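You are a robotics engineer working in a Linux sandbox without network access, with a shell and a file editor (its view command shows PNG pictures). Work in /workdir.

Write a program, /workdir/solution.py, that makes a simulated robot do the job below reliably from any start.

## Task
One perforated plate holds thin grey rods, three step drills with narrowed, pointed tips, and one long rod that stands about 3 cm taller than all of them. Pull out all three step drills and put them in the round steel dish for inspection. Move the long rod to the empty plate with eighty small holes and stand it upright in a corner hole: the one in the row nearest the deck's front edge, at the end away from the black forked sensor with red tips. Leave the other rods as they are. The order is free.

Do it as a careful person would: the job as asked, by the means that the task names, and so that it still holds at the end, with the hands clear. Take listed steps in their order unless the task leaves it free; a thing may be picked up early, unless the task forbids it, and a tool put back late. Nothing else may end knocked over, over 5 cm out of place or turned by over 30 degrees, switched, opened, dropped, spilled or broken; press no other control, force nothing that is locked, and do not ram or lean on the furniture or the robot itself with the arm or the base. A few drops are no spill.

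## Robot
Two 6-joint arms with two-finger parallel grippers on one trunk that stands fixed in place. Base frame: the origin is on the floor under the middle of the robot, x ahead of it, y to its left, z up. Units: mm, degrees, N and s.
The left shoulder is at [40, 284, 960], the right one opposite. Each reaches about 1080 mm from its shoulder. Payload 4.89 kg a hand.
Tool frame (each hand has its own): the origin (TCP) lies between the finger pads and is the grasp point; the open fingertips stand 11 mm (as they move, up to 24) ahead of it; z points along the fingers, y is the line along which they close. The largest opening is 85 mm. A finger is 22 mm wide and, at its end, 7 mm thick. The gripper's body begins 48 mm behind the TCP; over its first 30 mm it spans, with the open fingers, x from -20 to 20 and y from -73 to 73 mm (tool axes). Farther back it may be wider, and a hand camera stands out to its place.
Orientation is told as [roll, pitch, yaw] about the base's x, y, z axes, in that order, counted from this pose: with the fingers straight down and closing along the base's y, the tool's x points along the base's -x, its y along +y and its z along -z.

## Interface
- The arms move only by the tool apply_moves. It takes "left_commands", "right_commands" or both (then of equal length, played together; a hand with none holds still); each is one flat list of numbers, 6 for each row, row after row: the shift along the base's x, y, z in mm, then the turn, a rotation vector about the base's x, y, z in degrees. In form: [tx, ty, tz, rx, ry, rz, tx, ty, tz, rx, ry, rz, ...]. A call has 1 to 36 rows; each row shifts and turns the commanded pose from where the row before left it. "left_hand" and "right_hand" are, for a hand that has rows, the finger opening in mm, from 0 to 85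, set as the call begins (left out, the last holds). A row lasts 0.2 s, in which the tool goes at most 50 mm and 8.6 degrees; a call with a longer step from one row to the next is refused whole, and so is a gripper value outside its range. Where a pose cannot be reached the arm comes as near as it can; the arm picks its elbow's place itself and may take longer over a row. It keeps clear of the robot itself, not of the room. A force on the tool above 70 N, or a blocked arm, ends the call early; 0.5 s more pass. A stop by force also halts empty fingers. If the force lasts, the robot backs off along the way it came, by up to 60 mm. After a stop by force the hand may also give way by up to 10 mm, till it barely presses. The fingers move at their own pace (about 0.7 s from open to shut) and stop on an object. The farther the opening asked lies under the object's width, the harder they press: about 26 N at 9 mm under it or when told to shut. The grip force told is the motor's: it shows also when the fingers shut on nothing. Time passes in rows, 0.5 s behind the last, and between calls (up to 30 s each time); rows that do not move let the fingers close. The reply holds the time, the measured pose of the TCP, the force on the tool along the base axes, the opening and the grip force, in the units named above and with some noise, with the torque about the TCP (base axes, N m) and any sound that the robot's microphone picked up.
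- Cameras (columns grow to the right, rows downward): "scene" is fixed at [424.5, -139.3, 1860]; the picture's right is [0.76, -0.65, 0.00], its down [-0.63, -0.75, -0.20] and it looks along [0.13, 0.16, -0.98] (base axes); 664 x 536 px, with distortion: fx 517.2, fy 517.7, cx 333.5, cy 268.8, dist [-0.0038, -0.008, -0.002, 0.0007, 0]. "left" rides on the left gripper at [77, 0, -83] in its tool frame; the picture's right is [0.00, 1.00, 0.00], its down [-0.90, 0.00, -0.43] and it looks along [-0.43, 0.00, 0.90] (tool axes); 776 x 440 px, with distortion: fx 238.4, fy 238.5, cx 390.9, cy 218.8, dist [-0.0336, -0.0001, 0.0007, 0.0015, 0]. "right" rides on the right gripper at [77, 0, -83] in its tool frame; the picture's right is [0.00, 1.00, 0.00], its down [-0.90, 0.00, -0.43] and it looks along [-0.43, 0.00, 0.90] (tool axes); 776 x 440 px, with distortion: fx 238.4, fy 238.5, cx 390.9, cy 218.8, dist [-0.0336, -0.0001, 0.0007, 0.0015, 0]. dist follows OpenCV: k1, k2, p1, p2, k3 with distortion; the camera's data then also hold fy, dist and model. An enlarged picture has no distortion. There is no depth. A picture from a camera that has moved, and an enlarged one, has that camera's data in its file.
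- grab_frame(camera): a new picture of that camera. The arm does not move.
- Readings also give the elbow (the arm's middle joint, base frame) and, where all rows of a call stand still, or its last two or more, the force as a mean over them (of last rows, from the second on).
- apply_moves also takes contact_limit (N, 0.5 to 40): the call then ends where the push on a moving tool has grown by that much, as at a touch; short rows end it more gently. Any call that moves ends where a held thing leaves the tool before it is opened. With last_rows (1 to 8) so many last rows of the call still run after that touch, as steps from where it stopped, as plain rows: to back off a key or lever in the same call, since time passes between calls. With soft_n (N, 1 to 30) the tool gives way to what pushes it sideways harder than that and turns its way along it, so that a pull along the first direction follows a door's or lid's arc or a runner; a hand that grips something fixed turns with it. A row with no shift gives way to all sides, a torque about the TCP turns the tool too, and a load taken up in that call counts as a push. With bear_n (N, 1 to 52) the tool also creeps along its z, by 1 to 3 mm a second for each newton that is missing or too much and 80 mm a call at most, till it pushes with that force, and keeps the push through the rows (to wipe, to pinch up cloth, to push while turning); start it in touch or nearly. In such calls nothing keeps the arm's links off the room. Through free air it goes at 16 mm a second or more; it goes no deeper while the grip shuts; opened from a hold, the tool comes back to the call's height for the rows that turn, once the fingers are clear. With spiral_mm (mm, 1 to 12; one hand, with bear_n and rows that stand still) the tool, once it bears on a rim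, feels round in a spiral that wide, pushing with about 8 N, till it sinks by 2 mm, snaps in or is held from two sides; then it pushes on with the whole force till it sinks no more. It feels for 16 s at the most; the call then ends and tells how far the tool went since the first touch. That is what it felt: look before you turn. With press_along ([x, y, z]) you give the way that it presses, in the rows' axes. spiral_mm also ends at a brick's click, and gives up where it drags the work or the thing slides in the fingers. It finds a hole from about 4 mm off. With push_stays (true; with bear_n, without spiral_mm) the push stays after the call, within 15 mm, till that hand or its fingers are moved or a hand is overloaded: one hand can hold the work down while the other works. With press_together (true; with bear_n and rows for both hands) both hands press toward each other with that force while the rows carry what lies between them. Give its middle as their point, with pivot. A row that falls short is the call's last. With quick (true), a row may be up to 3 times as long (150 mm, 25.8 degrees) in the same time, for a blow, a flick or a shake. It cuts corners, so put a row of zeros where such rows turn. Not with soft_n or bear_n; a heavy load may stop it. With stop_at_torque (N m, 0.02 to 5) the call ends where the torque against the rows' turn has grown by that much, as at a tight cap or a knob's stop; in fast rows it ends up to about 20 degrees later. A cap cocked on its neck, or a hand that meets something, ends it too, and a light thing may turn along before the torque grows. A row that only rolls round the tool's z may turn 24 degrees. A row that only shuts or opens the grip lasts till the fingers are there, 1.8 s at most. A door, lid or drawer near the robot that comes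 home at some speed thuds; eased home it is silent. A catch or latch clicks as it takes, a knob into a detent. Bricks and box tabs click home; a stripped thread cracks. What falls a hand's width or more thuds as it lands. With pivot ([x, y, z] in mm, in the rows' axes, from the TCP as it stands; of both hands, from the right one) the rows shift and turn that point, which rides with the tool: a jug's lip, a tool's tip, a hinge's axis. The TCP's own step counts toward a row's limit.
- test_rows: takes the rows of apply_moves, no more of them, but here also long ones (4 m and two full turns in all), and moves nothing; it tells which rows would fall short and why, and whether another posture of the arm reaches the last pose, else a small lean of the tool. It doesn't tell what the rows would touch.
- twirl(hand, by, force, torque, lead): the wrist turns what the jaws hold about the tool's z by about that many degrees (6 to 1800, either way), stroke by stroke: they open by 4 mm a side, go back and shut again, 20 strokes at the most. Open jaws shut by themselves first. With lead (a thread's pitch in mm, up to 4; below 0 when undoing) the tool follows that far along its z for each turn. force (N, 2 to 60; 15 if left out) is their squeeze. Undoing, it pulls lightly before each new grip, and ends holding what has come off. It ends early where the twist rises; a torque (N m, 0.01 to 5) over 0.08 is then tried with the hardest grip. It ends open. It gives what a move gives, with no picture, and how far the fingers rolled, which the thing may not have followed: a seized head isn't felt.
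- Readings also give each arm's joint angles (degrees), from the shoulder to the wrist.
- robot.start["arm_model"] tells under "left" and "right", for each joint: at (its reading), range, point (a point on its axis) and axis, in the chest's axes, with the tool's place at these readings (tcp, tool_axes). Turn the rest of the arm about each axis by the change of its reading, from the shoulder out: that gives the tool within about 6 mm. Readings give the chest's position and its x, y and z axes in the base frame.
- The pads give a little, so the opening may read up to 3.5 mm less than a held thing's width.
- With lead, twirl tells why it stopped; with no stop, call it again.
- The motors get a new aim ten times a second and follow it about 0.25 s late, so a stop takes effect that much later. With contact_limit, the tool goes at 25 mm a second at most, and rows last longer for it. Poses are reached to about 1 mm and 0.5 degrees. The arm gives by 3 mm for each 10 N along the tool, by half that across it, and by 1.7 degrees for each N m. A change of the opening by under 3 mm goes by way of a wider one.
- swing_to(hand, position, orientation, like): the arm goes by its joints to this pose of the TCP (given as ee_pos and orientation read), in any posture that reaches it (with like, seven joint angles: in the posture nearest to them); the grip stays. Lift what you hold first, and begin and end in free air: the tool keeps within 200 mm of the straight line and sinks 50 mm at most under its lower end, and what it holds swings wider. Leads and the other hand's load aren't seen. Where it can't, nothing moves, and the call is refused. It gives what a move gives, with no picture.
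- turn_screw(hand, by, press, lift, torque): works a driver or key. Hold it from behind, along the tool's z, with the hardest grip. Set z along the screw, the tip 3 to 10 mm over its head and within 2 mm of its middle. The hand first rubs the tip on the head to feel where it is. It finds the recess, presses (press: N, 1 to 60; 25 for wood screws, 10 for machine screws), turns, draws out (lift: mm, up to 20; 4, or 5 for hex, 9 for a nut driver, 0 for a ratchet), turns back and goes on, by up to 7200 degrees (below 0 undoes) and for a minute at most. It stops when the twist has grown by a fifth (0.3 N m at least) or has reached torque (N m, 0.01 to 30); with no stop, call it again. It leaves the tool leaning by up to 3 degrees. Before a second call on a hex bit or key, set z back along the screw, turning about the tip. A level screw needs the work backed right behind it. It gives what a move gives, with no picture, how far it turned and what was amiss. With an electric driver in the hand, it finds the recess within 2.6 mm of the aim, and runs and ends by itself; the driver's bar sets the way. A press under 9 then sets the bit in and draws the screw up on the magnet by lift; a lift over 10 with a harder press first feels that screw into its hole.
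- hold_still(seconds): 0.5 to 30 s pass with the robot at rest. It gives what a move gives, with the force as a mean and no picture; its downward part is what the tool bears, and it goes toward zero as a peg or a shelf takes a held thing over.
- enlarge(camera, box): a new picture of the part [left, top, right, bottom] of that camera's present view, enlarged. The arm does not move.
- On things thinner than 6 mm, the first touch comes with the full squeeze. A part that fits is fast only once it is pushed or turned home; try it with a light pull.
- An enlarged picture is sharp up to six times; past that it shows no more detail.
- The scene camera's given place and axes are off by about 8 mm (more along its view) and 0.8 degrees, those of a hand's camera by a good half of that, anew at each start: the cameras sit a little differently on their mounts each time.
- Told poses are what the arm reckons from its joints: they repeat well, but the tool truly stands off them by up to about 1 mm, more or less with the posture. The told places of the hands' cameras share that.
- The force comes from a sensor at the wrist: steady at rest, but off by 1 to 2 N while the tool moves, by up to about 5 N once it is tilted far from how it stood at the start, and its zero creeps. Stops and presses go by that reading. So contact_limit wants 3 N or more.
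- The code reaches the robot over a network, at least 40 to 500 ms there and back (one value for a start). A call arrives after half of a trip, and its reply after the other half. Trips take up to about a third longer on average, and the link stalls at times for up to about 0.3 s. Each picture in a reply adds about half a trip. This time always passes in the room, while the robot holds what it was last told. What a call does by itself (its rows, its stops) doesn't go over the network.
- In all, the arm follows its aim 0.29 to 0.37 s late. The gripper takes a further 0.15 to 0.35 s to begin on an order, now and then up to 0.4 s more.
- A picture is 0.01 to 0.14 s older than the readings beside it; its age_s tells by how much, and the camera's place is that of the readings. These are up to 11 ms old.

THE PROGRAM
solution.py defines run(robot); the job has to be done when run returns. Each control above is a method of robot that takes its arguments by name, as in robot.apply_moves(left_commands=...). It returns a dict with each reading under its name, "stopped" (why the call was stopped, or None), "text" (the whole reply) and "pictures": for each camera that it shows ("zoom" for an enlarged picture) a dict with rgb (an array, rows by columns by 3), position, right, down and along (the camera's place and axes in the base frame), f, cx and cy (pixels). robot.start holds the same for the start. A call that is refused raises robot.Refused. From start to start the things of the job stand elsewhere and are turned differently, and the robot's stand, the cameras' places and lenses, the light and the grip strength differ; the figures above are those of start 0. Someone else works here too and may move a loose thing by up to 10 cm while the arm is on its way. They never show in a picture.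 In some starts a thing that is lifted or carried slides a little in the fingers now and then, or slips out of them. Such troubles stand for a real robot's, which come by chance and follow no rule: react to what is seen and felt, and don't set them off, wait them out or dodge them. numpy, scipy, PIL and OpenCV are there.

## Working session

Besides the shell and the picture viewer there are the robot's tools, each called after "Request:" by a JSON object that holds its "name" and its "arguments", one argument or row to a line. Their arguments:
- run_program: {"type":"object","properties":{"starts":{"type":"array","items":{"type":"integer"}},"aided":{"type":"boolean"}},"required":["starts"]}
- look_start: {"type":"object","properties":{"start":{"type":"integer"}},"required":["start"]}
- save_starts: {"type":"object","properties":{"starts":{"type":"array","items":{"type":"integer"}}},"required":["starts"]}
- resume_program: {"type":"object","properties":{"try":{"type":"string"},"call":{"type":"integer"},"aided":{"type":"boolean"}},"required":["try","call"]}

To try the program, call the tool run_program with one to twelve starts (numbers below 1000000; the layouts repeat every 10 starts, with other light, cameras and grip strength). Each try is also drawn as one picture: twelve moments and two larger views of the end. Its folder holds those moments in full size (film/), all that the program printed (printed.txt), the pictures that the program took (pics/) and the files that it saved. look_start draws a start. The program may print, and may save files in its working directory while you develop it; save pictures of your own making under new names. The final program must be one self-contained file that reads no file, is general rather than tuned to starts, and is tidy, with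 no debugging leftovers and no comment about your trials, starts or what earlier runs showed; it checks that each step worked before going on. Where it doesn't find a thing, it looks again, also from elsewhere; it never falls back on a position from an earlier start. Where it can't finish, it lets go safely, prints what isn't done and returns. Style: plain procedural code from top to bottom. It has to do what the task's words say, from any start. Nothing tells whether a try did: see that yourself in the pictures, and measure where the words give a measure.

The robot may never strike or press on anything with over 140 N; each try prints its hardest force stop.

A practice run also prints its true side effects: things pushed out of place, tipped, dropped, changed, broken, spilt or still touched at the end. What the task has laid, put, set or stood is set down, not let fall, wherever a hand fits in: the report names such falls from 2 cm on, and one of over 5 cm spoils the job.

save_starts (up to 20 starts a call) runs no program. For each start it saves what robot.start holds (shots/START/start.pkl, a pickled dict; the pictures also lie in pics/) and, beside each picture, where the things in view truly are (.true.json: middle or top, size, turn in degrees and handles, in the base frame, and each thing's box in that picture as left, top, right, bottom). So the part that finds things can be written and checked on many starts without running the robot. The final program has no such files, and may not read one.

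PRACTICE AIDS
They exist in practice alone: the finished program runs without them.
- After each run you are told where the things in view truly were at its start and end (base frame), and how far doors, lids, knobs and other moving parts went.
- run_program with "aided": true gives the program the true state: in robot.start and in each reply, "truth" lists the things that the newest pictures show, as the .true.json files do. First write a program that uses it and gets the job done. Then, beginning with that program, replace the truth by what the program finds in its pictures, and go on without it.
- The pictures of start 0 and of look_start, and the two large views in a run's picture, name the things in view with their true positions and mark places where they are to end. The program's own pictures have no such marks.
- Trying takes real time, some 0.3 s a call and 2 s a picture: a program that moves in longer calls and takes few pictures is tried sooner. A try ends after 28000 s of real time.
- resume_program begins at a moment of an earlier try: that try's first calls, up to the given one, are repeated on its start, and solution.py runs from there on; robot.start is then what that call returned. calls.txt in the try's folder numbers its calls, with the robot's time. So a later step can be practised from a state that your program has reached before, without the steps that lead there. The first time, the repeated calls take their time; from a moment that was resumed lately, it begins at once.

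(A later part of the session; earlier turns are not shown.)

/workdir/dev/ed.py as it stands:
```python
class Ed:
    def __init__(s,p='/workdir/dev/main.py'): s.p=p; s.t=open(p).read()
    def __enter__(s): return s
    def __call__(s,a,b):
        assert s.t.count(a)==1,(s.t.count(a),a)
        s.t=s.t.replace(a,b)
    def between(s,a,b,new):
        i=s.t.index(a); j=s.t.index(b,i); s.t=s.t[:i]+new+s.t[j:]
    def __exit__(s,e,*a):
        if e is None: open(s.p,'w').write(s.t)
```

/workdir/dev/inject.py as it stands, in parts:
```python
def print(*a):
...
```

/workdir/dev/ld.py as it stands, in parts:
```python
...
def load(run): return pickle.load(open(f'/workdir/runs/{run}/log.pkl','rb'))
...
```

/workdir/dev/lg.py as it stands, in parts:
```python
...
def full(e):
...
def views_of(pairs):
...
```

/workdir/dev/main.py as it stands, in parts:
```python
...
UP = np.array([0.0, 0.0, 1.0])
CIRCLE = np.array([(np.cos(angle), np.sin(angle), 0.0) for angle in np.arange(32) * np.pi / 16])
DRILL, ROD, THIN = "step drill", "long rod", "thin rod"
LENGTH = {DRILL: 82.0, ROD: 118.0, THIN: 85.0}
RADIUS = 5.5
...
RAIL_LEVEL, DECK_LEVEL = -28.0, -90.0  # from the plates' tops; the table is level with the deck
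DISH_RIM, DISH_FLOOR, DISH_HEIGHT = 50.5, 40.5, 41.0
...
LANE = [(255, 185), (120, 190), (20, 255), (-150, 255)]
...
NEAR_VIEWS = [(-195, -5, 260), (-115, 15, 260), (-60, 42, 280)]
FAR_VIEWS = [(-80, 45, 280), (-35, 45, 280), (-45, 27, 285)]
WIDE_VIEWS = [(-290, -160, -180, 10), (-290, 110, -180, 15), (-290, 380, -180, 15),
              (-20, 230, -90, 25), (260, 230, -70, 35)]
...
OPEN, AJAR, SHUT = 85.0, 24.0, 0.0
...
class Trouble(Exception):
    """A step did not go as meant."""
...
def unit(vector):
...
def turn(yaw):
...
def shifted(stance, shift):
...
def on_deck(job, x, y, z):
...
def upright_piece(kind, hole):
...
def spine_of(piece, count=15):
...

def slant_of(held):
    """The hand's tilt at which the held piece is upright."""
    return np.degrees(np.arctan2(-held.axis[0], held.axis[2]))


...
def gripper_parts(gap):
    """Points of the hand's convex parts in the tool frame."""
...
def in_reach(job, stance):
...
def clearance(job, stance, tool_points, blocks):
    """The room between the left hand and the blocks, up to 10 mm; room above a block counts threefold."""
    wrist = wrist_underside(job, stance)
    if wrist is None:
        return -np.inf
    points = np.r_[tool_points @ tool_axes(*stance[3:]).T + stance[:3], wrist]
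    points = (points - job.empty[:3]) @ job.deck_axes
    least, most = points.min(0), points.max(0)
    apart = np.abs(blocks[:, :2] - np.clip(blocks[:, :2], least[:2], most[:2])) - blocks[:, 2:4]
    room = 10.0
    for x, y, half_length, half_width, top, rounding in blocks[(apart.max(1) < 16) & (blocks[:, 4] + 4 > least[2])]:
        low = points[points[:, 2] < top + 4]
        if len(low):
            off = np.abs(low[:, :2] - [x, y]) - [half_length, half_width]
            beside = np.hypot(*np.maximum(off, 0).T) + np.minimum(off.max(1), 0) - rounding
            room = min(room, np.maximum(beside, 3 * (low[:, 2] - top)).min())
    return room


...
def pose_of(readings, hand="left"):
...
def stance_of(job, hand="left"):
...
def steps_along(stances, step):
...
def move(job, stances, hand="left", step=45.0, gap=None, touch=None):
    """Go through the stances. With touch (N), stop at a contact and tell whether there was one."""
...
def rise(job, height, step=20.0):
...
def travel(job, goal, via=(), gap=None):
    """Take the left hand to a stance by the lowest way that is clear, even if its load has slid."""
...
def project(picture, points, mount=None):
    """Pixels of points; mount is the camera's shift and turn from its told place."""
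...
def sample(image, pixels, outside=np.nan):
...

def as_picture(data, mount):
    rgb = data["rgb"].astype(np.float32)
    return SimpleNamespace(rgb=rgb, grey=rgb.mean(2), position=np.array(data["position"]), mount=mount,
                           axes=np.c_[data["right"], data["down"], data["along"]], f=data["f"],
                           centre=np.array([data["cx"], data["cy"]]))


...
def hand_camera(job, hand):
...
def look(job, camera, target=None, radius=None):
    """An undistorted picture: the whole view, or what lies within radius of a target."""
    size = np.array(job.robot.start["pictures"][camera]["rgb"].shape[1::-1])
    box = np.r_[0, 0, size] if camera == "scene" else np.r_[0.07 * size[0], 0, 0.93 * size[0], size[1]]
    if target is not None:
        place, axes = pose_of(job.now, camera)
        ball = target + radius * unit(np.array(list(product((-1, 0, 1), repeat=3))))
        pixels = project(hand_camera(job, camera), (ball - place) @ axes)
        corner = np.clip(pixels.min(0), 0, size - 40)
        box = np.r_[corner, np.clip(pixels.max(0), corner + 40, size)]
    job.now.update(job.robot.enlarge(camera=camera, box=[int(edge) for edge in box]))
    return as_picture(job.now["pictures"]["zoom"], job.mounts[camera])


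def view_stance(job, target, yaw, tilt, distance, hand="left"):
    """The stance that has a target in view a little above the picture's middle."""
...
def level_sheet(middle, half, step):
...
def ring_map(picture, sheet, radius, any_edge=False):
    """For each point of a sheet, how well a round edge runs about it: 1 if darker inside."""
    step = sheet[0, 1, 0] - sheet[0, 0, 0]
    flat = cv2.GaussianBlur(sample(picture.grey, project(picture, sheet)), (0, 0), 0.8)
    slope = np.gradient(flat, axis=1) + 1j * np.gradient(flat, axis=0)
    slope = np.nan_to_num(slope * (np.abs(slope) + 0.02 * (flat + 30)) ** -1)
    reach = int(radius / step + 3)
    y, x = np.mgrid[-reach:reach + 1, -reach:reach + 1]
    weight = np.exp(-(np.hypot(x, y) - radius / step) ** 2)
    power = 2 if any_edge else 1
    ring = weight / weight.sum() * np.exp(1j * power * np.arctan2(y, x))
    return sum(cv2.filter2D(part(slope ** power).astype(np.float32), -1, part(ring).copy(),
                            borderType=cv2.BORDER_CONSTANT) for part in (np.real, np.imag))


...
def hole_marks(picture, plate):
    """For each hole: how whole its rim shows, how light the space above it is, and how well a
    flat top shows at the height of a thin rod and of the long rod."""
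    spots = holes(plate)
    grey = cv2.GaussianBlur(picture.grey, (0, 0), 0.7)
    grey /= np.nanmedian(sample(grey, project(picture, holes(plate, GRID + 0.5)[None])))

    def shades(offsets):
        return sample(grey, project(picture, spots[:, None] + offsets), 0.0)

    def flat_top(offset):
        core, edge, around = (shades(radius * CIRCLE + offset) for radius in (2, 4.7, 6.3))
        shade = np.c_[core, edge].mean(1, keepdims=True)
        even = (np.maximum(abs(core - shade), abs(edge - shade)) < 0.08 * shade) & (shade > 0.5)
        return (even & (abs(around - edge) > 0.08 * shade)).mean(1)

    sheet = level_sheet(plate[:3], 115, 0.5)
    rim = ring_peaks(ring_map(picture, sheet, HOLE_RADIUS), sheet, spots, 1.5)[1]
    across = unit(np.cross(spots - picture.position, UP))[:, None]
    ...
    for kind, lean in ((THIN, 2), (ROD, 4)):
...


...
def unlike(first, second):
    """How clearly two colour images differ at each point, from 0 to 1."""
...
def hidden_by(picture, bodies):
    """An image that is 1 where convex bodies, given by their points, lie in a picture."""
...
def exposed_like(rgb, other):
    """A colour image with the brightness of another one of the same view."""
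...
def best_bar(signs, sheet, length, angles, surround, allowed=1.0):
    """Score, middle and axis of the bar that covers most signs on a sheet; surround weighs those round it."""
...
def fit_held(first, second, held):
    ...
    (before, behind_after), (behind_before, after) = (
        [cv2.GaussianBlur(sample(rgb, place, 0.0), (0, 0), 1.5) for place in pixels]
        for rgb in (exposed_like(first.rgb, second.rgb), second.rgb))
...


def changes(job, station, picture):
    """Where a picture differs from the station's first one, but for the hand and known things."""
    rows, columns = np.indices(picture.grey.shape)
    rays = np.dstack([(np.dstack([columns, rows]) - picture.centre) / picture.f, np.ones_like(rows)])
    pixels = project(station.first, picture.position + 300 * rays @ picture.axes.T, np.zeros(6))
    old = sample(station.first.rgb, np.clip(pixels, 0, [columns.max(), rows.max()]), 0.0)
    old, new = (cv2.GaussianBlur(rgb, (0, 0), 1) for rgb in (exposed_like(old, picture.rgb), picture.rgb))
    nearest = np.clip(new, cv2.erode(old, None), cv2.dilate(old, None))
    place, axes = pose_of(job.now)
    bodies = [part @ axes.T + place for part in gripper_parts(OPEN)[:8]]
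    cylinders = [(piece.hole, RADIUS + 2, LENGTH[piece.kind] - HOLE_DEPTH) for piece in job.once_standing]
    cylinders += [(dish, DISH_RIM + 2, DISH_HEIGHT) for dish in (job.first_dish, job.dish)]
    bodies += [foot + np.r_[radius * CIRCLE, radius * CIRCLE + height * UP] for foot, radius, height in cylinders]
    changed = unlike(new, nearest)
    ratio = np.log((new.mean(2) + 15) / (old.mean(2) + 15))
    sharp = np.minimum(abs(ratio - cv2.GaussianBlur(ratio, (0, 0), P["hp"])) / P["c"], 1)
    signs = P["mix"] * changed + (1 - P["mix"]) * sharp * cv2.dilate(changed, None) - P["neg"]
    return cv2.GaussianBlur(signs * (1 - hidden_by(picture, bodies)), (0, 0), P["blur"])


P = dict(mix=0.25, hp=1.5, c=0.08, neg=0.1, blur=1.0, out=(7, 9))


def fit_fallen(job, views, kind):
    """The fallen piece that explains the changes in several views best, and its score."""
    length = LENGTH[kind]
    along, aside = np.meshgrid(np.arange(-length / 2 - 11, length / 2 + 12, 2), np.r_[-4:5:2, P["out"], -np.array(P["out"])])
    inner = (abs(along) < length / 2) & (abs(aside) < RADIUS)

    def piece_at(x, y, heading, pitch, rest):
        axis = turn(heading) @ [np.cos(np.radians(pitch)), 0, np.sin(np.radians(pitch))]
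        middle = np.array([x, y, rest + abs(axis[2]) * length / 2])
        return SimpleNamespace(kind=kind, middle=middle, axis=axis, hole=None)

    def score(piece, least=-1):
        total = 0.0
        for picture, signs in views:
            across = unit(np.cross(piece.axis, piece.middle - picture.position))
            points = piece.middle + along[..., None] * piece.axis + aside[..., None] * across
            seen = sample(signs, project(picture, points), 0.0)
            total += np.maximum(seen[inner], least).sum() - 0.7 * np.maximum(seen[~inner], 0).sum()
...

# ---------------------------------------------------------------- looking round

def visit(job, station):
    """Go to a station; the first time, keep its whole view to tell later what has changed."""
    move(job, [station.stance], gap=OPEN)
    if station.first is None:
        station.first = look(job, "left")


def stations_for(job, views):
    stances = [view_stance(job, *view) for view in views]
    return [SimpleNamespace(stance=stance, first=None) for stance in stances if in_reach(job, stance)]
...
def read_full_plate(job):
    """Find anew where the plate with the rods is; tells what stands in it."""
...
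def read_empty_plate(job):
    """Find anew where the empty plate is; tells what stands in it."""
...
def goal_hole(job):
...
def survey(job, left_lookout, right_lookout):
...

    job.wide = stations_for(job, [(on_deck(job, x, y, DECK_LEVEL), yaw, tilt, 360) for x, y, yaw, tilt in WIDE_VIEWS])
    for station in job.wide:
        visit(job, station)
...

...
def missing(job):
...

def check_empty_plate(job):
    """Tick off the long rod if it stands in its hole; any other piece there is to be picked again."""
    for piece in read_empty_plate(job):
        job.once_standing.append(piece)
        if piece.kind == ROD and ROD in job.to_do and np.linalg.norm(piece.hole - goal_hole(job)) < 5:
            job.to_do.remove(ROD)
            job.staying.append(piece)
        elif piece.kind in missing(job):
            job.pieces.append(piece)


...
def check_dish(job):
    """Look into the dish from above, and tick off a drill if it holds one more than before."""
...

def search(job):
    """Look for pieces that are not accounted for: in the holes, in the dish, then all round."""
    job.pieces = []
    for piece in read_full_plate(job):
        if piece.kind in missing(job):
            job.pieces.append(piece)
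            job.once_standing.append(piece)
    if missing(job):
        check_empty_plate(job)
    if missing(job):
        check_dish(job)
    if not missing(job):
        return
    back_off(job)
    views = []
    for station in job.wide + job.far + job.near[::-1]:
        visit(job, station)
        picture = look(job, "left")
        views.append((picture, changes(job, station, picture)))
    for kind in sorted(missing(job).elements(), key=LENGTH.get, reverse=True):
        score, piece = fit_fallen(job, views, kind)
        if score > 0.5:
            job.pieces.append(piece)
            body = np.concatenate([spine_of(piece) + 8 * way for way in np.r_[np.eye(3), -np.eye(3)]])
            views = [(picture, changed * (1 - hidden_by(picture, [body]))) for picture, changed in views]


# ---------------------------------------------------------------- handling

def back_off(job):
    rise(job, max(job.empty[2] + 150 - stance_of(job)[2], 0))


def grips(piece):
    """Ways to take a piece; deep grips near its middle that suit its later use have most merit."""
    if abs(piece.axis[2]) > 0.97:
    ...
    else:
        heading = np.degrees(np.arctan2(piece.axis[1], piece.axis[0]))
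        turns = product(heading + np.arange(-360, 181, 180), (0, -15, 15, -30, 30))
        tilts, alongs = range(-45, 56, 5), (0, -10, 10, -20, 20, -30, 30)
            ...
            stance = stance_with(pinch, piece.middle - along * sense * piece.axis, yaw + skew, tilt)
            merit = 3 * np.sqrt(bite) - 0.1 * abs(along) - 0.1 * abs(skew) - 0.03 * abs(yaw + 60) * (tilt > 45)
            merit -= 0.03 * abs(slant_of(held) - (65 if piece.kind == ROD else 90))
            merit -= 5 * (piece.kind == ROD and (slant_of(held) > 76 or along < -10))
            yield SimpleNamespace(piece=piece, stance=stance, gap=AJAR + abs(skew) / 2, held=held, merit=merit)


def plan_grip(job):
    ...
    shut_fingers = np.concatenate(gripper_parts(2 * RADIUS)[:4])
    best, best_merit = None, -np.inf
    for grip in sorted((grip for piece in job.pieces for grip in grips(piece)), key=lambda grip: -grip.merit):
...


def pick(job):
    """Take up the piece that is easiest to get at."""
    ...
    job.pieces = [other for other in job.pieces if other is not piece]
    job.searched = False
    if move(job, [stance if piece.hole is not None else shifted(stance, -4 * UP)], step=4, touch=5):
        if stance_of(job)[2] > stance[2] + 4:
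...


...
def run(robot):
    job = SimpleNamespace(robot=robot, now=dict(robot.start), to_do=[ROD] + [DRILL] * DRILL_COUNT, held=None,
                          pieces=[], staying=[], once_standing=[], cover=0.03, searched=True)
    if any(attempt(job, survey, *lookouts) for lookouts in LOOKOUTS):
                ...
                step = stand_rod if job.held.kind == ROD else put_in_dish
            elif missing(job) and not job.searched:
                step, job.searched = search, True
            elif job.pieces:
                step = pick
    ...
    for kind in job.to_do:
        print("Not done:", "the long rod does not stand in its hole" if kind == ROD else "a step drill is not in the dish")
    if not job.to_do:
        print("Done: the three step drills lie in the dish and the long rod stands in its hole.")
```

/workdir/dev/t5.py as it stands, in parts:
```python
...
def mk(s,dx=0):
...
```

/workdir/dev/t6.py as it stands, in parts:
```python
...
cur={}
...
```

View /tmp/m.png

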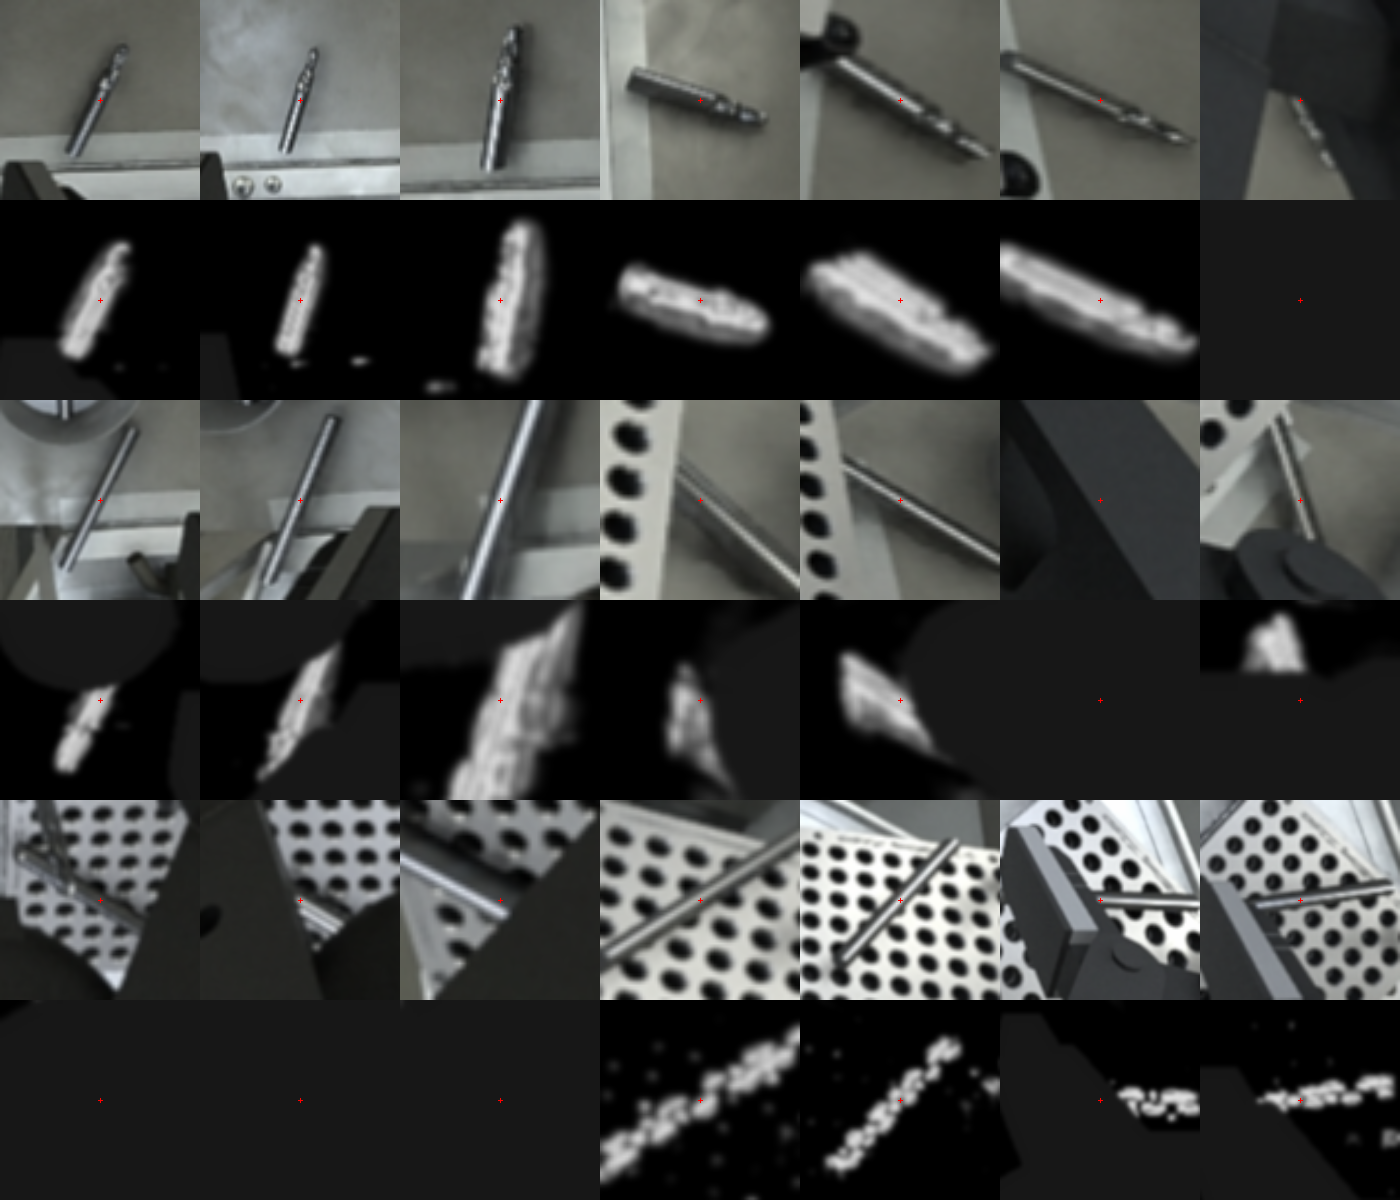

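```bash
cd /workdir/dev; python - <<'E'
from ed import Ed
with Ed() as r:
    r('''        for height, pitches in ((0, [0]), (25, [-30, 30])):
            sheet = level_sheet(on_deck(job, 0, 100, level + RADIUS + height), 560, 2.0)
''','''        for steep in (0, 25, 55):
            pitches = {-steep, steep}
            sheet = level_sheet(piece_at(*on_deck(job, 0, 100, 0)[:2], 0, steep, rest).middle, 560, 2.5)
''')
E
cat > t10.py <<'E'
from lg import *
import main,sys,time
cv2.setNumThreads(1)
T=pickle.load(open('/tmp/fall.pkl','rb'))[:25]
N={'step drill':DRILL,'long carbide rod':ROD}
def test(verbose,ks):
    E=[];S=[];F=[];W=0
    for k in ks:
        x=T[k]
        job,V=views_of(x['pairs']); kinds=[N[t['name']] for t in x['truth']]; line=''
        for n in range(len(kinds)+verbose):
            fits=sorted((fit_fallen(job,V,kd) for kd in set(kinds) or [DRILL]),key=lambda f:-f[0]); s,p=fits[0]
            if kinds: kinds.remove(p.kind)
            t=min(x['truth'],key=lambda t:np.linalg.norm(p.middle-t['centre'])); d=p.middle-t['centre']
            if np.linalg.norm(d)<30 and s>.3:
                h=unit(p.axis*[1,1,0]); e=[d@h,d@np.cross(UP,h),d[2],((np.degrees(np.arctan2(h[1],h[0]))-t['yaw'])%180-90)*(t['tilt']==90),abs(np.degrees(np.arcsin(p.axis[2])))-abs(t['tilt']-90)]
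                E.append(e);S.append(s); W+=p.kind!=N[t['name']]
                line+=f" | {p.kind[:4]}{'' if p.kind==N[t['name']] else '!!'} {s:.2f} {np.array(e)}"
            else: F.append(s); line+=f' | false {s:.2f} {p.middle.round()}'
            body=np.concatenate([spine_of(p)+8*w for w in np.r_[np.eye(3),-np.eye(3)]]); V=[(q,c*(1-hidden_by(q,[body]))) for q,c in V]
        if verbose: print(k,line,flush=True)
    E=np.abs(E); print(main.P,len(E),'wrong',W,'mean',E.mean(0),'max',E.max(0),'minS %.2f'%min(S),'false',np.sort(F)[-6:].round(2)*10,flush=True)
if __name__=='__main__':
    for a in sys.argv[3:] or ['']:
        main.P.update(eval(f'dict({a})')); test(int(sys.argv[1]),eval(sys.argv[2]))
E
K='[1,3,4,6,9,11,13,16,17,18]'
export OMP_NUM_THREADS=1
time (python t10.py 0 $K 'c=.08' 'c=.16' 'c=.16,mix=.1' 'c=.25,mix=0.1' > /tmp/a.txt & python t10.py 0 $K 'hp=1,c=.08' 'hp=1,c=.08,mix=.1' 'hp=1,c=.14,mix=.1' 'hp=1,c=.14,mix=0.1,out=(9,11)' > /tmp/b.txt; wait); cat /tmp/a.txt /tmp/b.txt
```

```text
{'mix': 0.25, 'hp': 1.5, 'c': 0.08, 'neg': 0.1, 'blur': 1.0, 'out': (7, 9)} 10 wrong 0 mean [1.9 1.  1.3 0.6 1.4] max [2.8 2.2 4.3 1.6 6.2] minS 1.93 false []
{'mix': 0.25, 'hp': 1.5, 'c': 0.16, 'neg': 0.1, 'blur': 1.0, 'out': (7, 9)} 10 wrong 0 mean [1.9 0.7 1.2 0.6 1.4] max [2.8 1.8 4.2 1.8 6.2] minS 1.71 false []
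{'mix': 0.1, 'hp': 1.5, 'c': 0.16, 'neg': 0.1, 'blur': 1.0, 'out': (7, 9)} 10 wrong 0 mean [2.  0.6 1.2 0.6 1.3] max [3.  1.7 4.  1.7 6.6] minS 1.56 false []
{'mix': 0.1, 'hp': 1.5, 'c': 0.25, 'neg': 0.1, 'blur': 1.0, 'out': (7, 9)} 10 wrong 0 mean [1.9 0.6 1.2 0.6 1.2] max [3.  1.8 4.1 1.2 6.4] minS 1.07 false []
{'mix': 0.25, 'hp': 1, 'c': 0.08, 'neg': 0.1, 'blur': 1.0, 'out': (7, 9)} 10 wrong 0 mean [1.8 0.7 1.2 0.9 1.7] max [2.8 1.3 3.2 2.  7.6] minS 1.82 false []
{'mix': 0.1, 'hp': 1, 'c': 0.08, 'neg': 0.1, 'blur': 1.0, 'out': (7, 9)} 10 wrong 0 mean [1.7 0.6 1.3 0.8 1.7] max [2.9 1.2 2.9 1.9 8.1] minS 1.71 false []
{'mix': 0.1, 'hp': 1, 'c': 0.14, 'neg': 0.1, 'blur': 1.0, 'out': (7, 9)} 10 wrong 0 mean [1.7 0.6 1.2 0.7 1.5] max [3.  1.2 3.1 1.8 7.9] minS 1.11 false []
{'mix': 0.1, 'hp': 1, 'c': 0.14, 'neg': 0.1, 'blur': 1.0, 'out': (9, 11)} 10 wrong 0 mean [1.8 0.7 1.4 0.6 1.3] max [3.  1.6 4.1 1.7 6.4] minS 1.23 false []
real	4m40.431s
user	9m11.954s
sys	0m4.470s
```

```bash
cd /workdir/dev; export OMP_NUM_THREADS=1
time (python t10.py 1 'range(0,12)' 'c=.14,mix=.2' > /tmp/a.txt & python t10.py 1 'range(12,25)' 'c=.14,mix=.2' > /tmp/b.txt; wait); cat /tmp/a.txt /tmp/b.txt
```

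```text
0  | step 1.74 [ 1.5  0.8 -0.7  1.9  0. ] | false 0.55 [1113.  -62.  887.]
1  | step 2.23 [-2.9 -1.4 -0.9 -0.9  0. ] | false 0.59 [1186. -128.  826.]
2  | step 1.91 [ 1.7 -1.   0.  -0.3  0.7] | false 0.22 [839. 101. 903.]
3  | step 2.30 [-1.8  0.7 -1.2  0.3  0. ] | false 0.55 [1136.  -27.  827.]
4  | step 1.93 [-0.7 -0.7  0.6  0.  -0.5] | false 0.32 [181. 511. 814.]
5  | step 1.03 [-2.8  2.1  0.8 -1.4  3.1] | false 0.51 [194. 508. 821.]
6  | step 2.36 [ 2.6 -0.5 -1.4  0.1  1.3] | false 0.35 [662.  74. 838.]
7  | step 2.45 [ 2.2 -0.5 -1.2 -0.2  1.8] | step 2.16 [ 3.5  0.4 -1.9 -0.  -2.6] | false 0.27 [ 209. -464.  877.]
8  | step 2.40 [ 2.5 -0.3 -1.6 -0.4  1.9] | step 2.10 [ 4.1  1.1 -3.1 -0.  -3.7] | step 1.53 [ 6.7 -5.8 -2.9  4.6  0. ] | false 0.27 [ 254. -417.  897.]
9  | step 3.16 [-2.9 -0.4 -1.7 -0.8  0. ] | false 0.36 [843.   4. 919.]
10  | step 3.13 [-2.3 -0.5 -1.6 -1.2  0. ] | long 2.25 [-6.1 -0.3 -2.7 -0.  -1.3] | false 0.58 [1168. -137.  826.]
11  | step 1.79 [-2.  -1.8 -4.1 -0.7  6.4] | false 0.56 [699.  49. 895.]
{'mix': 0.2, 'hp': 1.5, 'c': 0.14, 'neg': 0.1, 'blur': 1.0, 'out': (7, 9)} 16 wrong 0 mean [2.9 1.1 1.7 0.8 1.5] max [6.7 5.8 4.1 4.6 6.4] minS 1.03 false [5.1 5.5 5.5 5.6 5.8 5.9]
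12  | long 2.70 [-0.9  0.1 -1.5  0.1  0. ] | step 1.76 [-1.4 -1.4 -3.5 -0.7  7.1] | false 0.26 [900.  81. 833.]
13  | long 2.68 [-0.7  0.  -1.3  0.1  0. ] | false 2.16 [614. -22. 908.]
14  | step 2.14 [ 3.7 -1.2  1.6  0.1  3.8] | false 0.49 [ 277. -321.  825.]
15  | step 2.15 [ 3.4 -1.4  1.4  0.4  3.8] | long 2.08 [ 1.2  0.3 -2.3  0.  -3.2] | step!! 1.26 [16.2 -0.6 16.8 -0.  12.1]
16  | long 2.15 [-2.   0.1  0.2  1.2  1.5] | false 0.25 [ 514. -420.  825.]
17  | long 1.79 [-1.9 -0.2  0.5 -1.4  1.5] | false 0.25 [838.  -6. 903.]
18  | step 2.05 [ 1.2 -0.7  0.1 -0.6  2.1] | false 0.62 [838. -84. 901.]
19  | step 2.42 [-1.7  0.1 -0.4 -0.2  1.5] | step 2.04 [ 1.6 -0.7 -0.3 -0.6  1.6] | false 0.56 [838. -84. 901.]
20  | step 2.40 [-0.2 -0.2 -1.  -1.   2.1] | false 0.50 [ 750. -106.  887.]
21  | step 2.40 [-0.3 -0.3 -1.3 -0.8  1.8] | false 0.68 [561.  15. 838.] | false 0.54 [906. 364. 820.]
22  | step 1.77 [-3.2 -1.8 -2.6  1.7  0. ] | false 0.63 [905. 358. 825.] | step!! 0.72 [21.   4.2  0.4 -7.   4.1]
23  | false 1.77 [615. -19. 924.] | false 0.83 [921. 366. 811.]
24  | step 2.22 [ 2.8  0.9 -2.6  1.8  0. ] | false 0.67 [906. 355. 828.] | step!! 0.71 [21.2  3.9 -0.4 -5.8  3.2]
{'mix': 0.2, 'hp': 1.5, 'c': 0.14, 'neg': 0.1, 'blur': 1.0, 'out': (7, 9)} 18 wrong 3 mean [4.7 1.  2.1 1.3 2.7] max [21.2  4.2 16.8  7.  12.1] minS 0.71 false [ 6.3  6.7  6.8  8.3 17.7 21.6]
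real	4m2.160s
user	7m11.666s
sys	0m2.357s
```

```bash
cd /workdir/dev; cat > e5.py <<'E'
from ed import Ed
with Ed() as r:
    r.between('def changes(','# ---------------------------------------------------------------- looking round','''def changes(job, station, picture):
    """Signs of something new since the station's first picture, but for the hand and known things.
    Sharp changes count most, as soft ones are shadows."""
    rows, columns = np.indices(picture.grey.shape)
    rays = np.dstack([(np.dstack([columns, rows]) - picture.centre) / picture.f, np.ones_like(rows)])
    pixels = project(station.first, picture.position + 300 * rays @ picture.axes.T, np.zeros(6))
    old = sample(station.first.rgb, np.clip(pixels, 0, [columns.max(), rows.max()]), 0.0)
    old, new = blurred(exposed_like(old, picture.rgb), 1), blurred(picture.rgb, 1)
    changed = unlike(new, np.clip(new, cv2.erode(old, None), cv2.dilate(old, None)))
    ratio = np.log((new.mean(2) + 15) / (old.mean(2) + 15))
    sharp = np.minimum(abs(ratio - blurred(ratio, 1.5)) / 0.14, 1) * cv2.dilate(changed, None)
    place, axes = pose_of(job.now)
    known = [part @ axes.T + place for part in gripper_parts(OPEN)[:8]]
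    known += [outline_of(piece) for piece in job.once_standing]
    rim = (DISH_RIM + 2) * CIRCLE
    known += [dish + np.r_[0.8 * rim, rim + DISH_HEIGHT * UP] for dish in (job.first_dish, job.dish)]
    return blurred((0.2 * changed + 0.8 * sharp - 0.1) * (1 - hidden_by(picture, known)), 1)


def resting_piece(kind, support, x, y, heading, pitch):
    """A piece whose lower end rests at the height of a support."""
    axis = turn(heading) @ [np.cos(np.radians(pitch)), 0, np.sin(np.radians(pitch))]
    middle = np.array([x, y, support + RADIUS + abs(axis[2]) * LENGTH[kind] / 2])
    return SimpleNamespace(kind=kind, middle=middle, axis=axis, hole=None)


def evidence(views, piece, least=0.0):
    """About how many views have signs on a piece and none round it; no sign counts under least."""
    half = LENGTH[piece.kind] / 2
    along, aside = np.meshgrid(np.arange(-half - 11, half + 12, 2), [-9, -7, -4, -2, 0, 2, 4, 7, 9])
    inner = (abs(along) < half) & (abs(aside) < RADIUS)
    total = 0.0
    for picture, signs in views:
        across = unit(np.cross(piece.axis, piece.middle - picture.position))
        points = piece.middle + along[..., None] * piece.axis + aside[..., None] * across
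        seen = sample(signs, project(picture, points), 0.0)
        total += np.maximum(seen[inner], least).sum() - 0.7 * np.maximum(seen[~inner], 0).sum()
    return total / inner.sum()


def fit_fallen(job, views, kinds):
    """The lying or leaning piece that explains the signs in several views best; None if none does."""
    def misfit(free, kind, support):
        return -evidence(views, resting_piece(kind, support, *free), least=-1)

    fits = []
    for kind, support, steep in product(kinds, job.empty[2] + np.r_[DECK_LEVEL, RAIL_LEVEL, 0], (0, 25, 55)):
        height = resting_piece(kind, support, 0, 0, 0, steep).middle[2]
        sheet = level_sheet(on_deck(job, 0, 100, height - job.empty[2]), 560, 2.5)
        summed = sum(np.maximum(sample(signs, project(picture, sheet), 0.0), 0) for picture, signs in views)
        _, (x, y, _), axis = best_bar(summed, sheet, LENGTH[kind], range(0, 180, 6), -0.7)
        for pitch in {-steep, steep}:
            guess = np.array([x, y, heading_of(axis), pitch])
            options = {"initial_simplex": guess + 5 * np.eye(5, 4), "xatol": 0.2, "fatol": 0.01}
            fit = minimize(misfit, guess, (kind, support), "Nelder-Mead", options=options)
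            fits.append(resting_piece(kind, support, *fit.x))
    best = max(fits, key=lambda piece: evidence(views, piece))
    return best if evidence(views, best) > 0.85 else None


''')
    r('''def slant_of(held):''','''def outline_of(piece):
    """Points that enclose a piece with a little to spare."""
    return np.concatenate([end + (RADIUS + 2.5) * BALL for end in spine_of(piece, 2)])


def heading_of(axis):
    return np.degrees(np.arctan2(axis[1], axis[0]))


def slant_of(held):''')
    r('''DRILL, ROD, THIN =''','''BALL = np.array([np.divide(way, np.linalg.norm(way)) for way in product((-1, 0, 1), repeat=3) if any(way)])
DRILL, ROD, THIN =''')
    r('''        ball = target + radius * unit(np.array(list(product((-1, 0, 1), repeat=3))))
        pixels = project(hand_camera(job, camera), (ball - place) @ axes)
''','''        pixels = project(hand_camera(job, camera), (target + radius * BALL - place) @ axes)
''')
    r('''        heading = np.degrees(np.arctan2(piece.axis[1], piece.axis[0]))
        turns = product(heading + np.arange''','''        turns = product(heading_of(piece.axis) + np.arange''')
    r('''def as_picture(''','''def blurred(image, width):
    return cv2.GaussianBlur(image, (0, 0), width)


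def as_picture(''')
    r('cv2.GaussianBlur(sample(picture.grey, project(picture, sheet)), (0, 0), 0.8)','blurred(sample(picture.grey, project(picture, sheet)), 0.8)')
    r('cv2.GaussianBlur(picture.grey, (0, 0), 0.7)','blurred(picture.grey, 0.7)')
    r('cv2.GaussianBlur(sample(rgb, place, 0.0), (0, 0), 1.5)','blurred(sample(rgb, place, 0.0), 1.5)')
    r('''    move(job, [station.stance], gap=OPEN)
    if station.first is None:
        station.first = look(job, "left")
''','''    if station.first is None:
        move(job, [station.stance], gap=OPEN)
        station.first = look(job, "left")
    else:
        travel(job, station.stance, gap=OPEN)
''')
    r('''    for piece in read_empty_plate(job):
        job.once_standing.append(piece)
        if piece.kind == ROD and ROD in job.to_do and np.linalg.norm(piece.hole - goal_hole(job)) < 5:
            job.to_do.remove(ROD)
            job.staying.append(piece)
        elif piece.kind in missing(job):
            job.pieces.append(piece)
''','''    take_stock(job, read_empty_plate(job))
''')
    r('''def check_empty_plate(job):
    """Tick off the long rod if it stands in its hole; any other piece there is to be picked again."""
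    take_stock(job, read_empty_plate(job))
''','''def take_stock(job, standing):
    """Tick off the long rod if it stands in its hole; other missing pieces are to be picked again."""
    for piece in standing:
        if piece.kind not in missing(job):
            continue
        job.once_standing.append(piece)
        if piece.kind == ROD and np.linalg.norm(piece.hole - goal_hole(job)) < 5:
            job.to_do.remove(ROD)
            job.staying.append(piece)
        else:
            job.pieces.append(piece)
''')
    r.between('def search(job):','# ---------------------------------------------------------------- handling','''def search(job):
    """Look for pieces that are not accounted for: in the holes, in the dish, then all round."""
    job.searches += 1
    standing = read_full_plate(job)
    job.pieces = []
    take_stock(job, standing)
    if missing(job):
        take_stock(job, read_empty_plate(job))
    if missing(job):
        check_dish(job)
    if not missing(job):
        return
    views = []
    for station in job.wide + job.far + job.near[::-1]:
        visit(job, station)
        picture = look(job, "left")
        views.append((picture, changes(job, station, picture)))
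    while missing(job):
        piece = fit_fallen(job, views, missing(job))
        if piece is None:
            raise Trouble("a lost piece was not found")
        job.pieces.append(piece)
        views = [(picture, signs * (1 - hidden_by(picture, [outline_of(piece)]))) for picture, signs in views]


''')
    r('''    rise(job, max(job.empty[2] + 150 - stance_of(job)[2], 0))
''','''    """Lift the left hand clear of the work, as far as its reach allows."""
    here = stance_of(job)
    heights = np.arange(0, job.empty[2] + 160 - here[2], 10)
    rise(job, max([0] + [height for height in heights if in_reach(job, shifted(here, [3, 0, height]))]))
''')
    r('''    job.searched = False
''','''    job.searches = 0
''')
    r('''    back_off(job)
    check_empty_plate(job)
''','''    back_off(job)
    take_stock(job, read_empty_plate(job))
''')
    r('cover=0.03, searched=True)','cover=0.03, searches=0)')
    r('''            elif missing(job) and not job.searched:
                step, job.searched = search, True
''','''            elif missing(job) and job.searches < 2:
                step = search
''')
    r('''    """Ways to take a piece; deep grips near its middle that suit its later use have most merit."""''',
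      '''    """Ways to take a piece. Deep grips near its middle that suit its later use have most merit,
    and a fallen piece goes before standing ones."""''')
    r('''            merit = 3 * np.sqrt(bite) - 0.1 * abs(along) - 0.1 * abs(skew) - 0.03 * abs(yaw + 60) * (tilt > 45)
''','''            merit = 20 * (piece.hole is None) + 3 * np.sqrt(bite) - 0.1 * abs(along) - 0.1 * abs(skew)
            merit -= 0.03 * abs(yaw + 60) * (tilt > 45)
''')
    r('''            yield SimpleNamespace(piece=piece, stance=stance, gap=AJAR + abs(skew) / 2, held=held, merit=merit)
''','''            gap = AJAR + abs(skew) / 2
            yield SimpleNamespace(piece=piece, stance=stance, gap=gap, held=held, merit=merit)
''')
    r.between('    best, best_merit = None, -np.inf','def pick(job)','''    spares = ([8, 0, 125, 0, 0], [0, 0, 0, 8, 0], [0, 0, 0, -8, -5])
    candidates = [grip for piece in job.pieces for grip in grips(piece)]
    best, best_merit = None, -np.inf
    for grip in sorted(candidates, key=lambda grip: -grip.merit):
        if grip.merit + 4.5 < best_merit:
            break
        stance, others = grip.stance, blocks[id(grip.piece)]
        room = 2.5 + clearance(job, stance, shut_fingers, others)
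        if room > 1.5 and in_reach(job, shifted(stance, [1, 0, 120])):
            room = min(room, clearance(job, stance, np.concatenate(gripper_parts(grip.gap)), others))
            strained = not all(in_reach(job, stance + spare) for spare in spares)
            merit = grip.merit + min(room, 4) + 0.05 * room - 2 * strained
            if room > 1.5 and merit > best_merit:
                best, best_merit = grip, merit
    return best


''')
    r('''        print("Not done:", "the long rod does not stand in its hole" if kind == ROD else "a step drill is not in the dish")
''','''        print(f"Not done: one {kind} is not in", "its hole." if kind == ROD else "the dish.")
''')
    r('''    job.wide = stations_for(job, [(on_deck(job, x, y, DECK_LEVEL), yaw, tilt, 360) for x, y, yaw, tilt in WIDE_VIEWS])
''','''    job.wide = stations_for(job, [(on_deck(job, x, y, DECK_LEVEL), *lean, 360) for x, y, *lean in WIDE_VIEWS])
''')
    r('''    room = 10.0
    for x, y, half_length, half_width, top, rounding in blocks[(apart.max(1) < 16) & (blocks[:, 4] + 4 > least[2])]:
''','''    close = blocks[(apart.max(1) < 16) & (blocks[:, 4] + 4 > least[2])]
    room = 10.0
    for x, y, half_length, half_width, top, rounding in close:
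''')
E
python e5.py; awk 'length>110{print FILENAME": "FNR": "length}' main.py; cat t5.py t6.py
```

```text
main.py: 304: 112
main.py: 592: 112
main.py: 909: 111
main.py: 912: 119
main.py: 930: 112
from main import *
import pickle,time
np.set_printoptions(precision=1,suppress=True,linewidth=200,legacy='1.25')
S=pickle.load(open('/workdir/shots/0/start.pkl','rb'))
def mk(s,dx=0):
    job=SimpleNamespace(robot=SimpleNamespace(start=S),now=dict(S),held=None,mounts={c:np.zeros(6) for c in('left','right','scene')},empty=np.array([674+dx,6+s,890,.8]),full=np.array([898.+dx,s,890,-1]),deck_axes=np.eye(3),dish=np.array([420,-120,800.]),sensor_side=1)
    H=holes(job.full); job.staying=[upright_piece(THIN,H[i]) for i in [*range(10),19]]
    job.pieces=[upright_piece(k,H[i]) for k,i in((DRILL,74),(DRILL,73),(ROD,72),(DRILL,70))]
    return job
if __name__=='__main__':
  for s,dx in ((-50,0),(50,0),(-100,0),(0,50),(0,-50)):
    job=mk(s,dx)
    print(s,dx,len(stations_for(job,[(job.empty[:3],*v) for v in NEAR_VIEWS])),len(stations_for(job,[(job.full[:3]+20*UP,*v) for v in FAR_VIEWS])),len(stations_for(job,[(on_deck(job,x,y,-90),a,b,360) for x,y,a,b in WIDE_VIEWS])))
    while job.pieces:
        t=time.time(); plans=[p for p in (plan_grip(job,p) for p in job.pieces) if p]
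        if not plans: print('none'); break
        b=max(plans,key=lambda p:p[0]); print('  ',[round(p[0],1) for p in plans],b[4].kind,b[1],b[3].middle,round(clearance(job,b[1],np.concatenate(gripper_parts(24)),obstacles(job,b[4])),1),round(time.time()-t,1))
        job.pieces=[p for p in job.pieces if p is not b[4]]
  for st in stations_for(job,[(job.empty[:3],*v) for v in NEAR_VIEWS]+[(on_deck(job,x,y,-90),a,b,360) for x,y,a,b in WIDE_VIEWS]+[(job.full[:3]+20*UP,*v) for v in FAR_VIEWS]): print(st.stance)
from t5 import *
import main
cur={}
main.stance_of=lambda job,h='left':cur['s'].copy()
def mv(job,st,hand='left',step=45,gap=None,touch=None):
    if len(st)>1 and V: print('      way',np.round(st).astype(int).tolist())
    bad=[s for s in steps_along([cur['s'],*st],20) if wrist_underside(job,s) is None]
    if bad: print('   UNREACH',bad[0],len(bad))
    cur['s']=np.array(st[-1],float)
    if gap is not None: job.now['left_finger_gap']=gap
    return False
main.move=mv
def sf(job,g): job.now['left_finger_gap']=max(g,10.8); return max(g,10.8)
main.set_fingers=sf; main.measure_held=lambda j:None; main.find_dish=lambda j:True
def cd(job): travel(job, view_stance(job, job.dish, -180, 15, 250), gap=OPEN); job.to_do.remove(DRILL)
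def ce(job):
    for st in stations_for(job,[(job.empty[:3],*v) for v in NEAR_VIEWS]): mv(job,[st.stance],gap=85)
    job.staying.append(upright_piece(ROD,goal_hole(job)))
main.check_dish=cd; main.check_empty_plate=ce
V=0
if __name__=='__main__':
  for s,dx,dish in ((-50,0,(420,-157)),(50,0,(311,370)),(0,0,(460,100)),(-50,0,(330,-257)),(0,0,(300,150)),(50,0,(300,250)),(50,0,(348,470))):
    job=mk(s,dx); job.dish[:2]=dish; job.to_do=[ROD]+[DRILL]*3; cur['s']=np.array([840,59+s,1081,-45,27.]); V=0
    print(s,dx)
    while job.pieces:
        try:
            t=time.time(); pick(job); print('  ',job.held.kind,cur['s'],job.held.middle,round(time.time()-t)); (stand_rod if job.held.kind==ROD else put_in_dish)(job); back_off(job)
        except Trouble as e: print(e); break
```

```bash
cd /workdir/dev; python - <<'E'
from ed import Ed
with Ed() as r:
    r('''        if all(clearance(job, shifted(stance, -8 * UP), points, blocks) > 8 for stance in steps_along(way, 12)):
''','''        if all(clearance(job, shifted(step, -8 * UP), points, blocks) > 8 for step in steps_along(way, 12)):
''')
    r('''    score, middle, axis = best_bar(signs, sheet, length, 90 + slant_of(held) + np.arange(-80, 81), 0, near_pads)
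''','''    score, middle, axis = best_bar(signs, sheet, length, slant_of(held) + np.arange(10, 171), 0, near_pads)
''')
    r('''    """The stance that has the held piece about level, its middle over a place and its lowest point as high."""
''','''    """The stance that has the held piece about level, its middle over a place, its lowest point as high."""
''')
    r('''    yaw = max((-180, -25, -40, -55), key=lambda yaw: sum(in_reach(job, np.r_[spot, yaw, tilt]) for spot in round_dish))
''','''    yaw = max((-180, -25, -40, -55),
              key=lambda yaw: sum(in_reach(job, np.r_[spot, yaw, tilt]) for spot in round_dish))
''')
    r('''    lane = [on_deck(job, x, y, 0) for x, y in LANE if x < (here[:3] - job.empty[:3]) @ job.deck_axes[:, 0] + 60]
''','''    far_out = (here[:3] - job.empty[:3]) @ job.deck_axes[:, 0]
    lane = [on_deck(job, x, y, 0) for x, y in LANE if x < far_out + 60]
''')
E
cat > t12.py <<'E'
from t6 import *
import t6,sys
def rep(job):
    for st in job.near: visit(job,st)
    return [upright_piece(ROD,goal_hole(job))]
main.read_empty_plate=rep
rng=np.random.default_rng(int(sys.argv[1]))
for s,dish in ((-50,(420,-157)),(50,(311,370)),(0,(460,100)),(-50,(330,-257)),(0,(300,150)),(50,(348,470)))[int(sys.argv[1])%2::2]:
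  for n in range(9):
    job=mk(s,0); job.dish[:2]=dish; job.to_do=[ROD]+[DRILL]*3; job.once_standing=[]
    job.near=stations_for(job,[(job.empty[:3],*v) for v in NEAR_VIEWS]); job.far=stations_for(job,[(job.full[:3]+20*UP,*v) for v in FAR_VIEWS]); job.wide=stations_for(job,[(on_deck(job,x,y,-90),a,b,360) for x,y,a,b in WIDE_VIEWS])
    for st in job.near+job.far+job.wide: st.first=1
    cur['s']=job.near[0].stance.copy()
    if n==0:
        for st in job.far+job.near: visit(job,st)
        travel(job, view_stance(job, job.dish, -180, 15, 250), gap=OPEN)
        for st in job.wide+job.far+job.near[::-1]: visit(job,st)
        print('tour ok',s,dish)
    while 1:
        x,y=rng.uniform(330,1000),rng.uniform(-150,450)
        if (x<500 or y>190) and np.hypot(x-dish[0],y+s-dish[1])>95: break
    kind=(DRILL,ROD)[n%3==2]
    job.pieces=[resting_piece(kind,800,x,y+s,rng.uniform(0,180) if n%2 else rng.uniform(-20,20),0)]; p=job.pieces[0]; msg=f'{kind} {p.middle[:2].round()} {heading_of(p.axis):.0f}'
    try:
        pick(job); st=cur['s'].copy(); held=job.held; msg+=f' {st.round()}'
        job.held=None; back_off(job); visit(job,job.far[0]); msg+=' slipok'
        cur['s']=st; job.held=held; job.now['left_finger_gap']=10.8
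        (stand_rod if kind==ROD else put_in_dish)(job); back_off(job); msg+=f' placed {len(job.to_do)}'
    except Trouble as e: msg+=f' TROUBLE {e}'
    print(msg,flush=True)
E
export OMP_NUM_THREADS=1; time (python t12.py 0 > /tmp/a.txt 2>&1 & python t12.py 1 > /tmp/b.txt 2>&1; wait); cat /tmp/a.txt /tmp/b.txt | sed -E 's/ +/ /g'
```

```text
tour ok -50 (420, -157)
step drill [875. 348.] 4 [ 875. 348. 926. -176. 0.] slipok placed 3
step drill [956. 290.] 0 [ 955. 289. 927. -180. -5.] slipok placed 3
long rod [779. 188.] 5 [ 776. 188. 928. -175. -25.] slipok placed 3
step drill [587. 398.] 177 [ 587. 398. 926. -183. 0.] slipok placed 3
 UNREACH [ 833.1 132.3 1045.4 -126.2 22.5] 1
step drill [789. 190.] 8 [ 789. 190. 926. -172. 0.] slipok placed 3
long rod [926. 360.] 64 [ 924. 357. 928. -116. -25.] slipok placed 3
step drill [592. 334.] -11 [ 592. 334. 926. -191. 0.] slipok placed 3
step drill [888. 272.] 43 [ 888. 272. 926. -317. 0.] slipok placed 3
long rod [632. 278.] -11 [ 628. 278. 928. -191. -25.] slipok placed 3
tour ok 0 (460, 100)
 UNREACH [ 736.1 115.6 1045.1 -160.3 32.6] 3
step drill [365. 93.] -12 [ 365. 93. 926. -372. 0.] slipok placed 3
step drill [391. 198.] 54 [ 391. 198. 926. -306. 0.] slipok placed 3
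long rod [401. 227.] 17 [ 404. 229. 928. -343. -25.] slipok placed 3
step drill [625. 423.] 90 [ 625. 423. 926. -270. 0.] slipok placed 3
step drill [615. 222.] 20 [ 626. 226. 927. -340. -5.] slipok placed 3
long rod [685. 321.] 75 [ 686. 325. 928. -285. -25.] slipok placed 3
step drill [822. 277.] 17 [ 822. 277. 926. -343. 0.] slipok placed 3
step drill [407. 287.] 167 [ 407. 287. 926. -193. 0.] slipok placed 3
long rod [909. 439.] 18 [ 905. 438. 928. -162. -25.] slipok placed 3
tour ok 0 (300, 150)
step drill [430. 434.] 16 [ 430. 434. 926. -164. 0.] slipok placed 3
step drill [486. 331.] 166 [ 486. 331. 926. -194. 0.] slipok placed 3
long rod [627. 409.] -18 [ 623. 410. 928. -198. -25.] slipok placed 3
step drill [820. 219.] 5 [ 820. 219. 926. -175. 0.] slipok placed 3
step drill [413. 23.] 3 [ 413. 23. 926. -357. 0.] slipok placed 3
long rod [701. 336.] 101 [ 701. 339. 928. -259. -25.] slipok placed 3
 UNREACH [ 929. 191. 926. -341.6 0. ] 1
step drill [878. 226.] 18 [ 878. 226. 926. -342. 0.] slipok placed 3
step drill [728. 359.] 26 [ 728. 359. 926. -334. 0.] slipok placed 3
long rod [602. 396.] -18 [ 599. 397. 928. -198. -25.] slipok placed 3
tour ok 50 (311, 370)
step drill [673. 470.] -14 [ 673. 470. 926. -194. 0.] slipok placed 3
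 UNREACH [ 795.2 243.3 1045.1 -144. 31. ] 2
step drill [614. 397.] 74 [ 614. 397. 926. -286. 0.] slipok placed 3
long rod [551. 373.] -8 [ 547. 374. 928. -188. -25.] slipok placed 3
step drill [506. 350.] 50 [ 487. 327. 926. -310. 0.] slipok placed 3
step drill [655. 488.] 18 [ 655. 488. 926. -162. 0.] slipok placed 3
long rod [408. 274.] 140 [ 405. 276. 928. -220. -25.] slipok placed 3
step drill [741. 450.] -18 [ 741. 450. 926. -198. 0.] slipok placed 3
step drill [372. 285.] 153 [ 372. 285. 926. -207. 0.] slipok placed 3
long rod [672. 352.] -14 [ 669. 353. 928. -194. -25.] slipok placed 3
tour ok -50 (330, -257)
step drill [879. 210.] 11 [ 879. 210. 926. -349. 0.] slipok placed 3
step drill [458. 281.] 34 [ 458. 281. 926. -326. 0.] slipok placed 3
long rod [385. 313.] 14 [ 382. 312. 928. -166. -15.] slipok placed 3
step drill [763. 232.] 150 [ 763. 232. 926. -210. 0.] slipok placed 3
step drill [758. 283.] 19 [ 758. 283. 926. -341. 0.] slipok placed 3
long rod [431. 89.] 161 [ 427. 90. 928. -199. -25.] slipok placed 3
step drill [613. 154.] -19 [ 583. 164. 927. -199. -5.] slipok placed 3
step drill [781. 351.] 149 [ 781. 351. 926. -211. 0.] slipok placed 3
long rod [923. 196.] -10 [ 920. 197. 928. -190. -25.] slipok placed 3
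tour ok 50 (348, 470)
step drill [401. 280.] -5 [ 401. 280. 926. -185. 0.] slipok placed 3
step drill [816. 292.] 78 [ 816. 292. 926. -282. 0.] slipok placed 3
long rod [911. 279.] 12 [ 908. 279. 928. -168. -25.] slipok placed 3
step drill [462. 498.] 44 [ 462. 498. 926. -136. 0.] slipok placed 3
step drill [503. 358.] 8 [ 493. 356. 926. -172. 0.] slipok placed 3
long rod [416. 126.] 76 [ 417. 129. 928. -284. -25.] slipok placed 3
step drill [723. 404.] 9 [ 723. 404. 926. -171. 0.] slipok placed 3
step drill [466. 70.] 57 [ 466. 70. 926. -303. 0.] slipok placed 3
long rod [540. 246.] 19 [ 545. 248. 928. -161. -30.] slipok placed 3
real	1m8.199s
user	1m59.028s
sys	0m0.293s
```

```bash
cd /workdir/dev; python - <<'E'
from ed import Ed
with Ed() as r:
    r('''            merit -= 0.03 * abs(yaw + 60) * (tilt > 45)
''','''            merit -= 0.03 * abs(yaw + 60) if tilt > 45 else 0.005 * abs(yaw + 180)
''')
E
cat main.py wrap.py > ../solution.py; python -m pyflakes main.py 2>&1 | head; df -h /workdir | tail -1
```

```text
python3.13: No module named pyflakes
/dev/vda        252G  4.2G   77G   6% /
```

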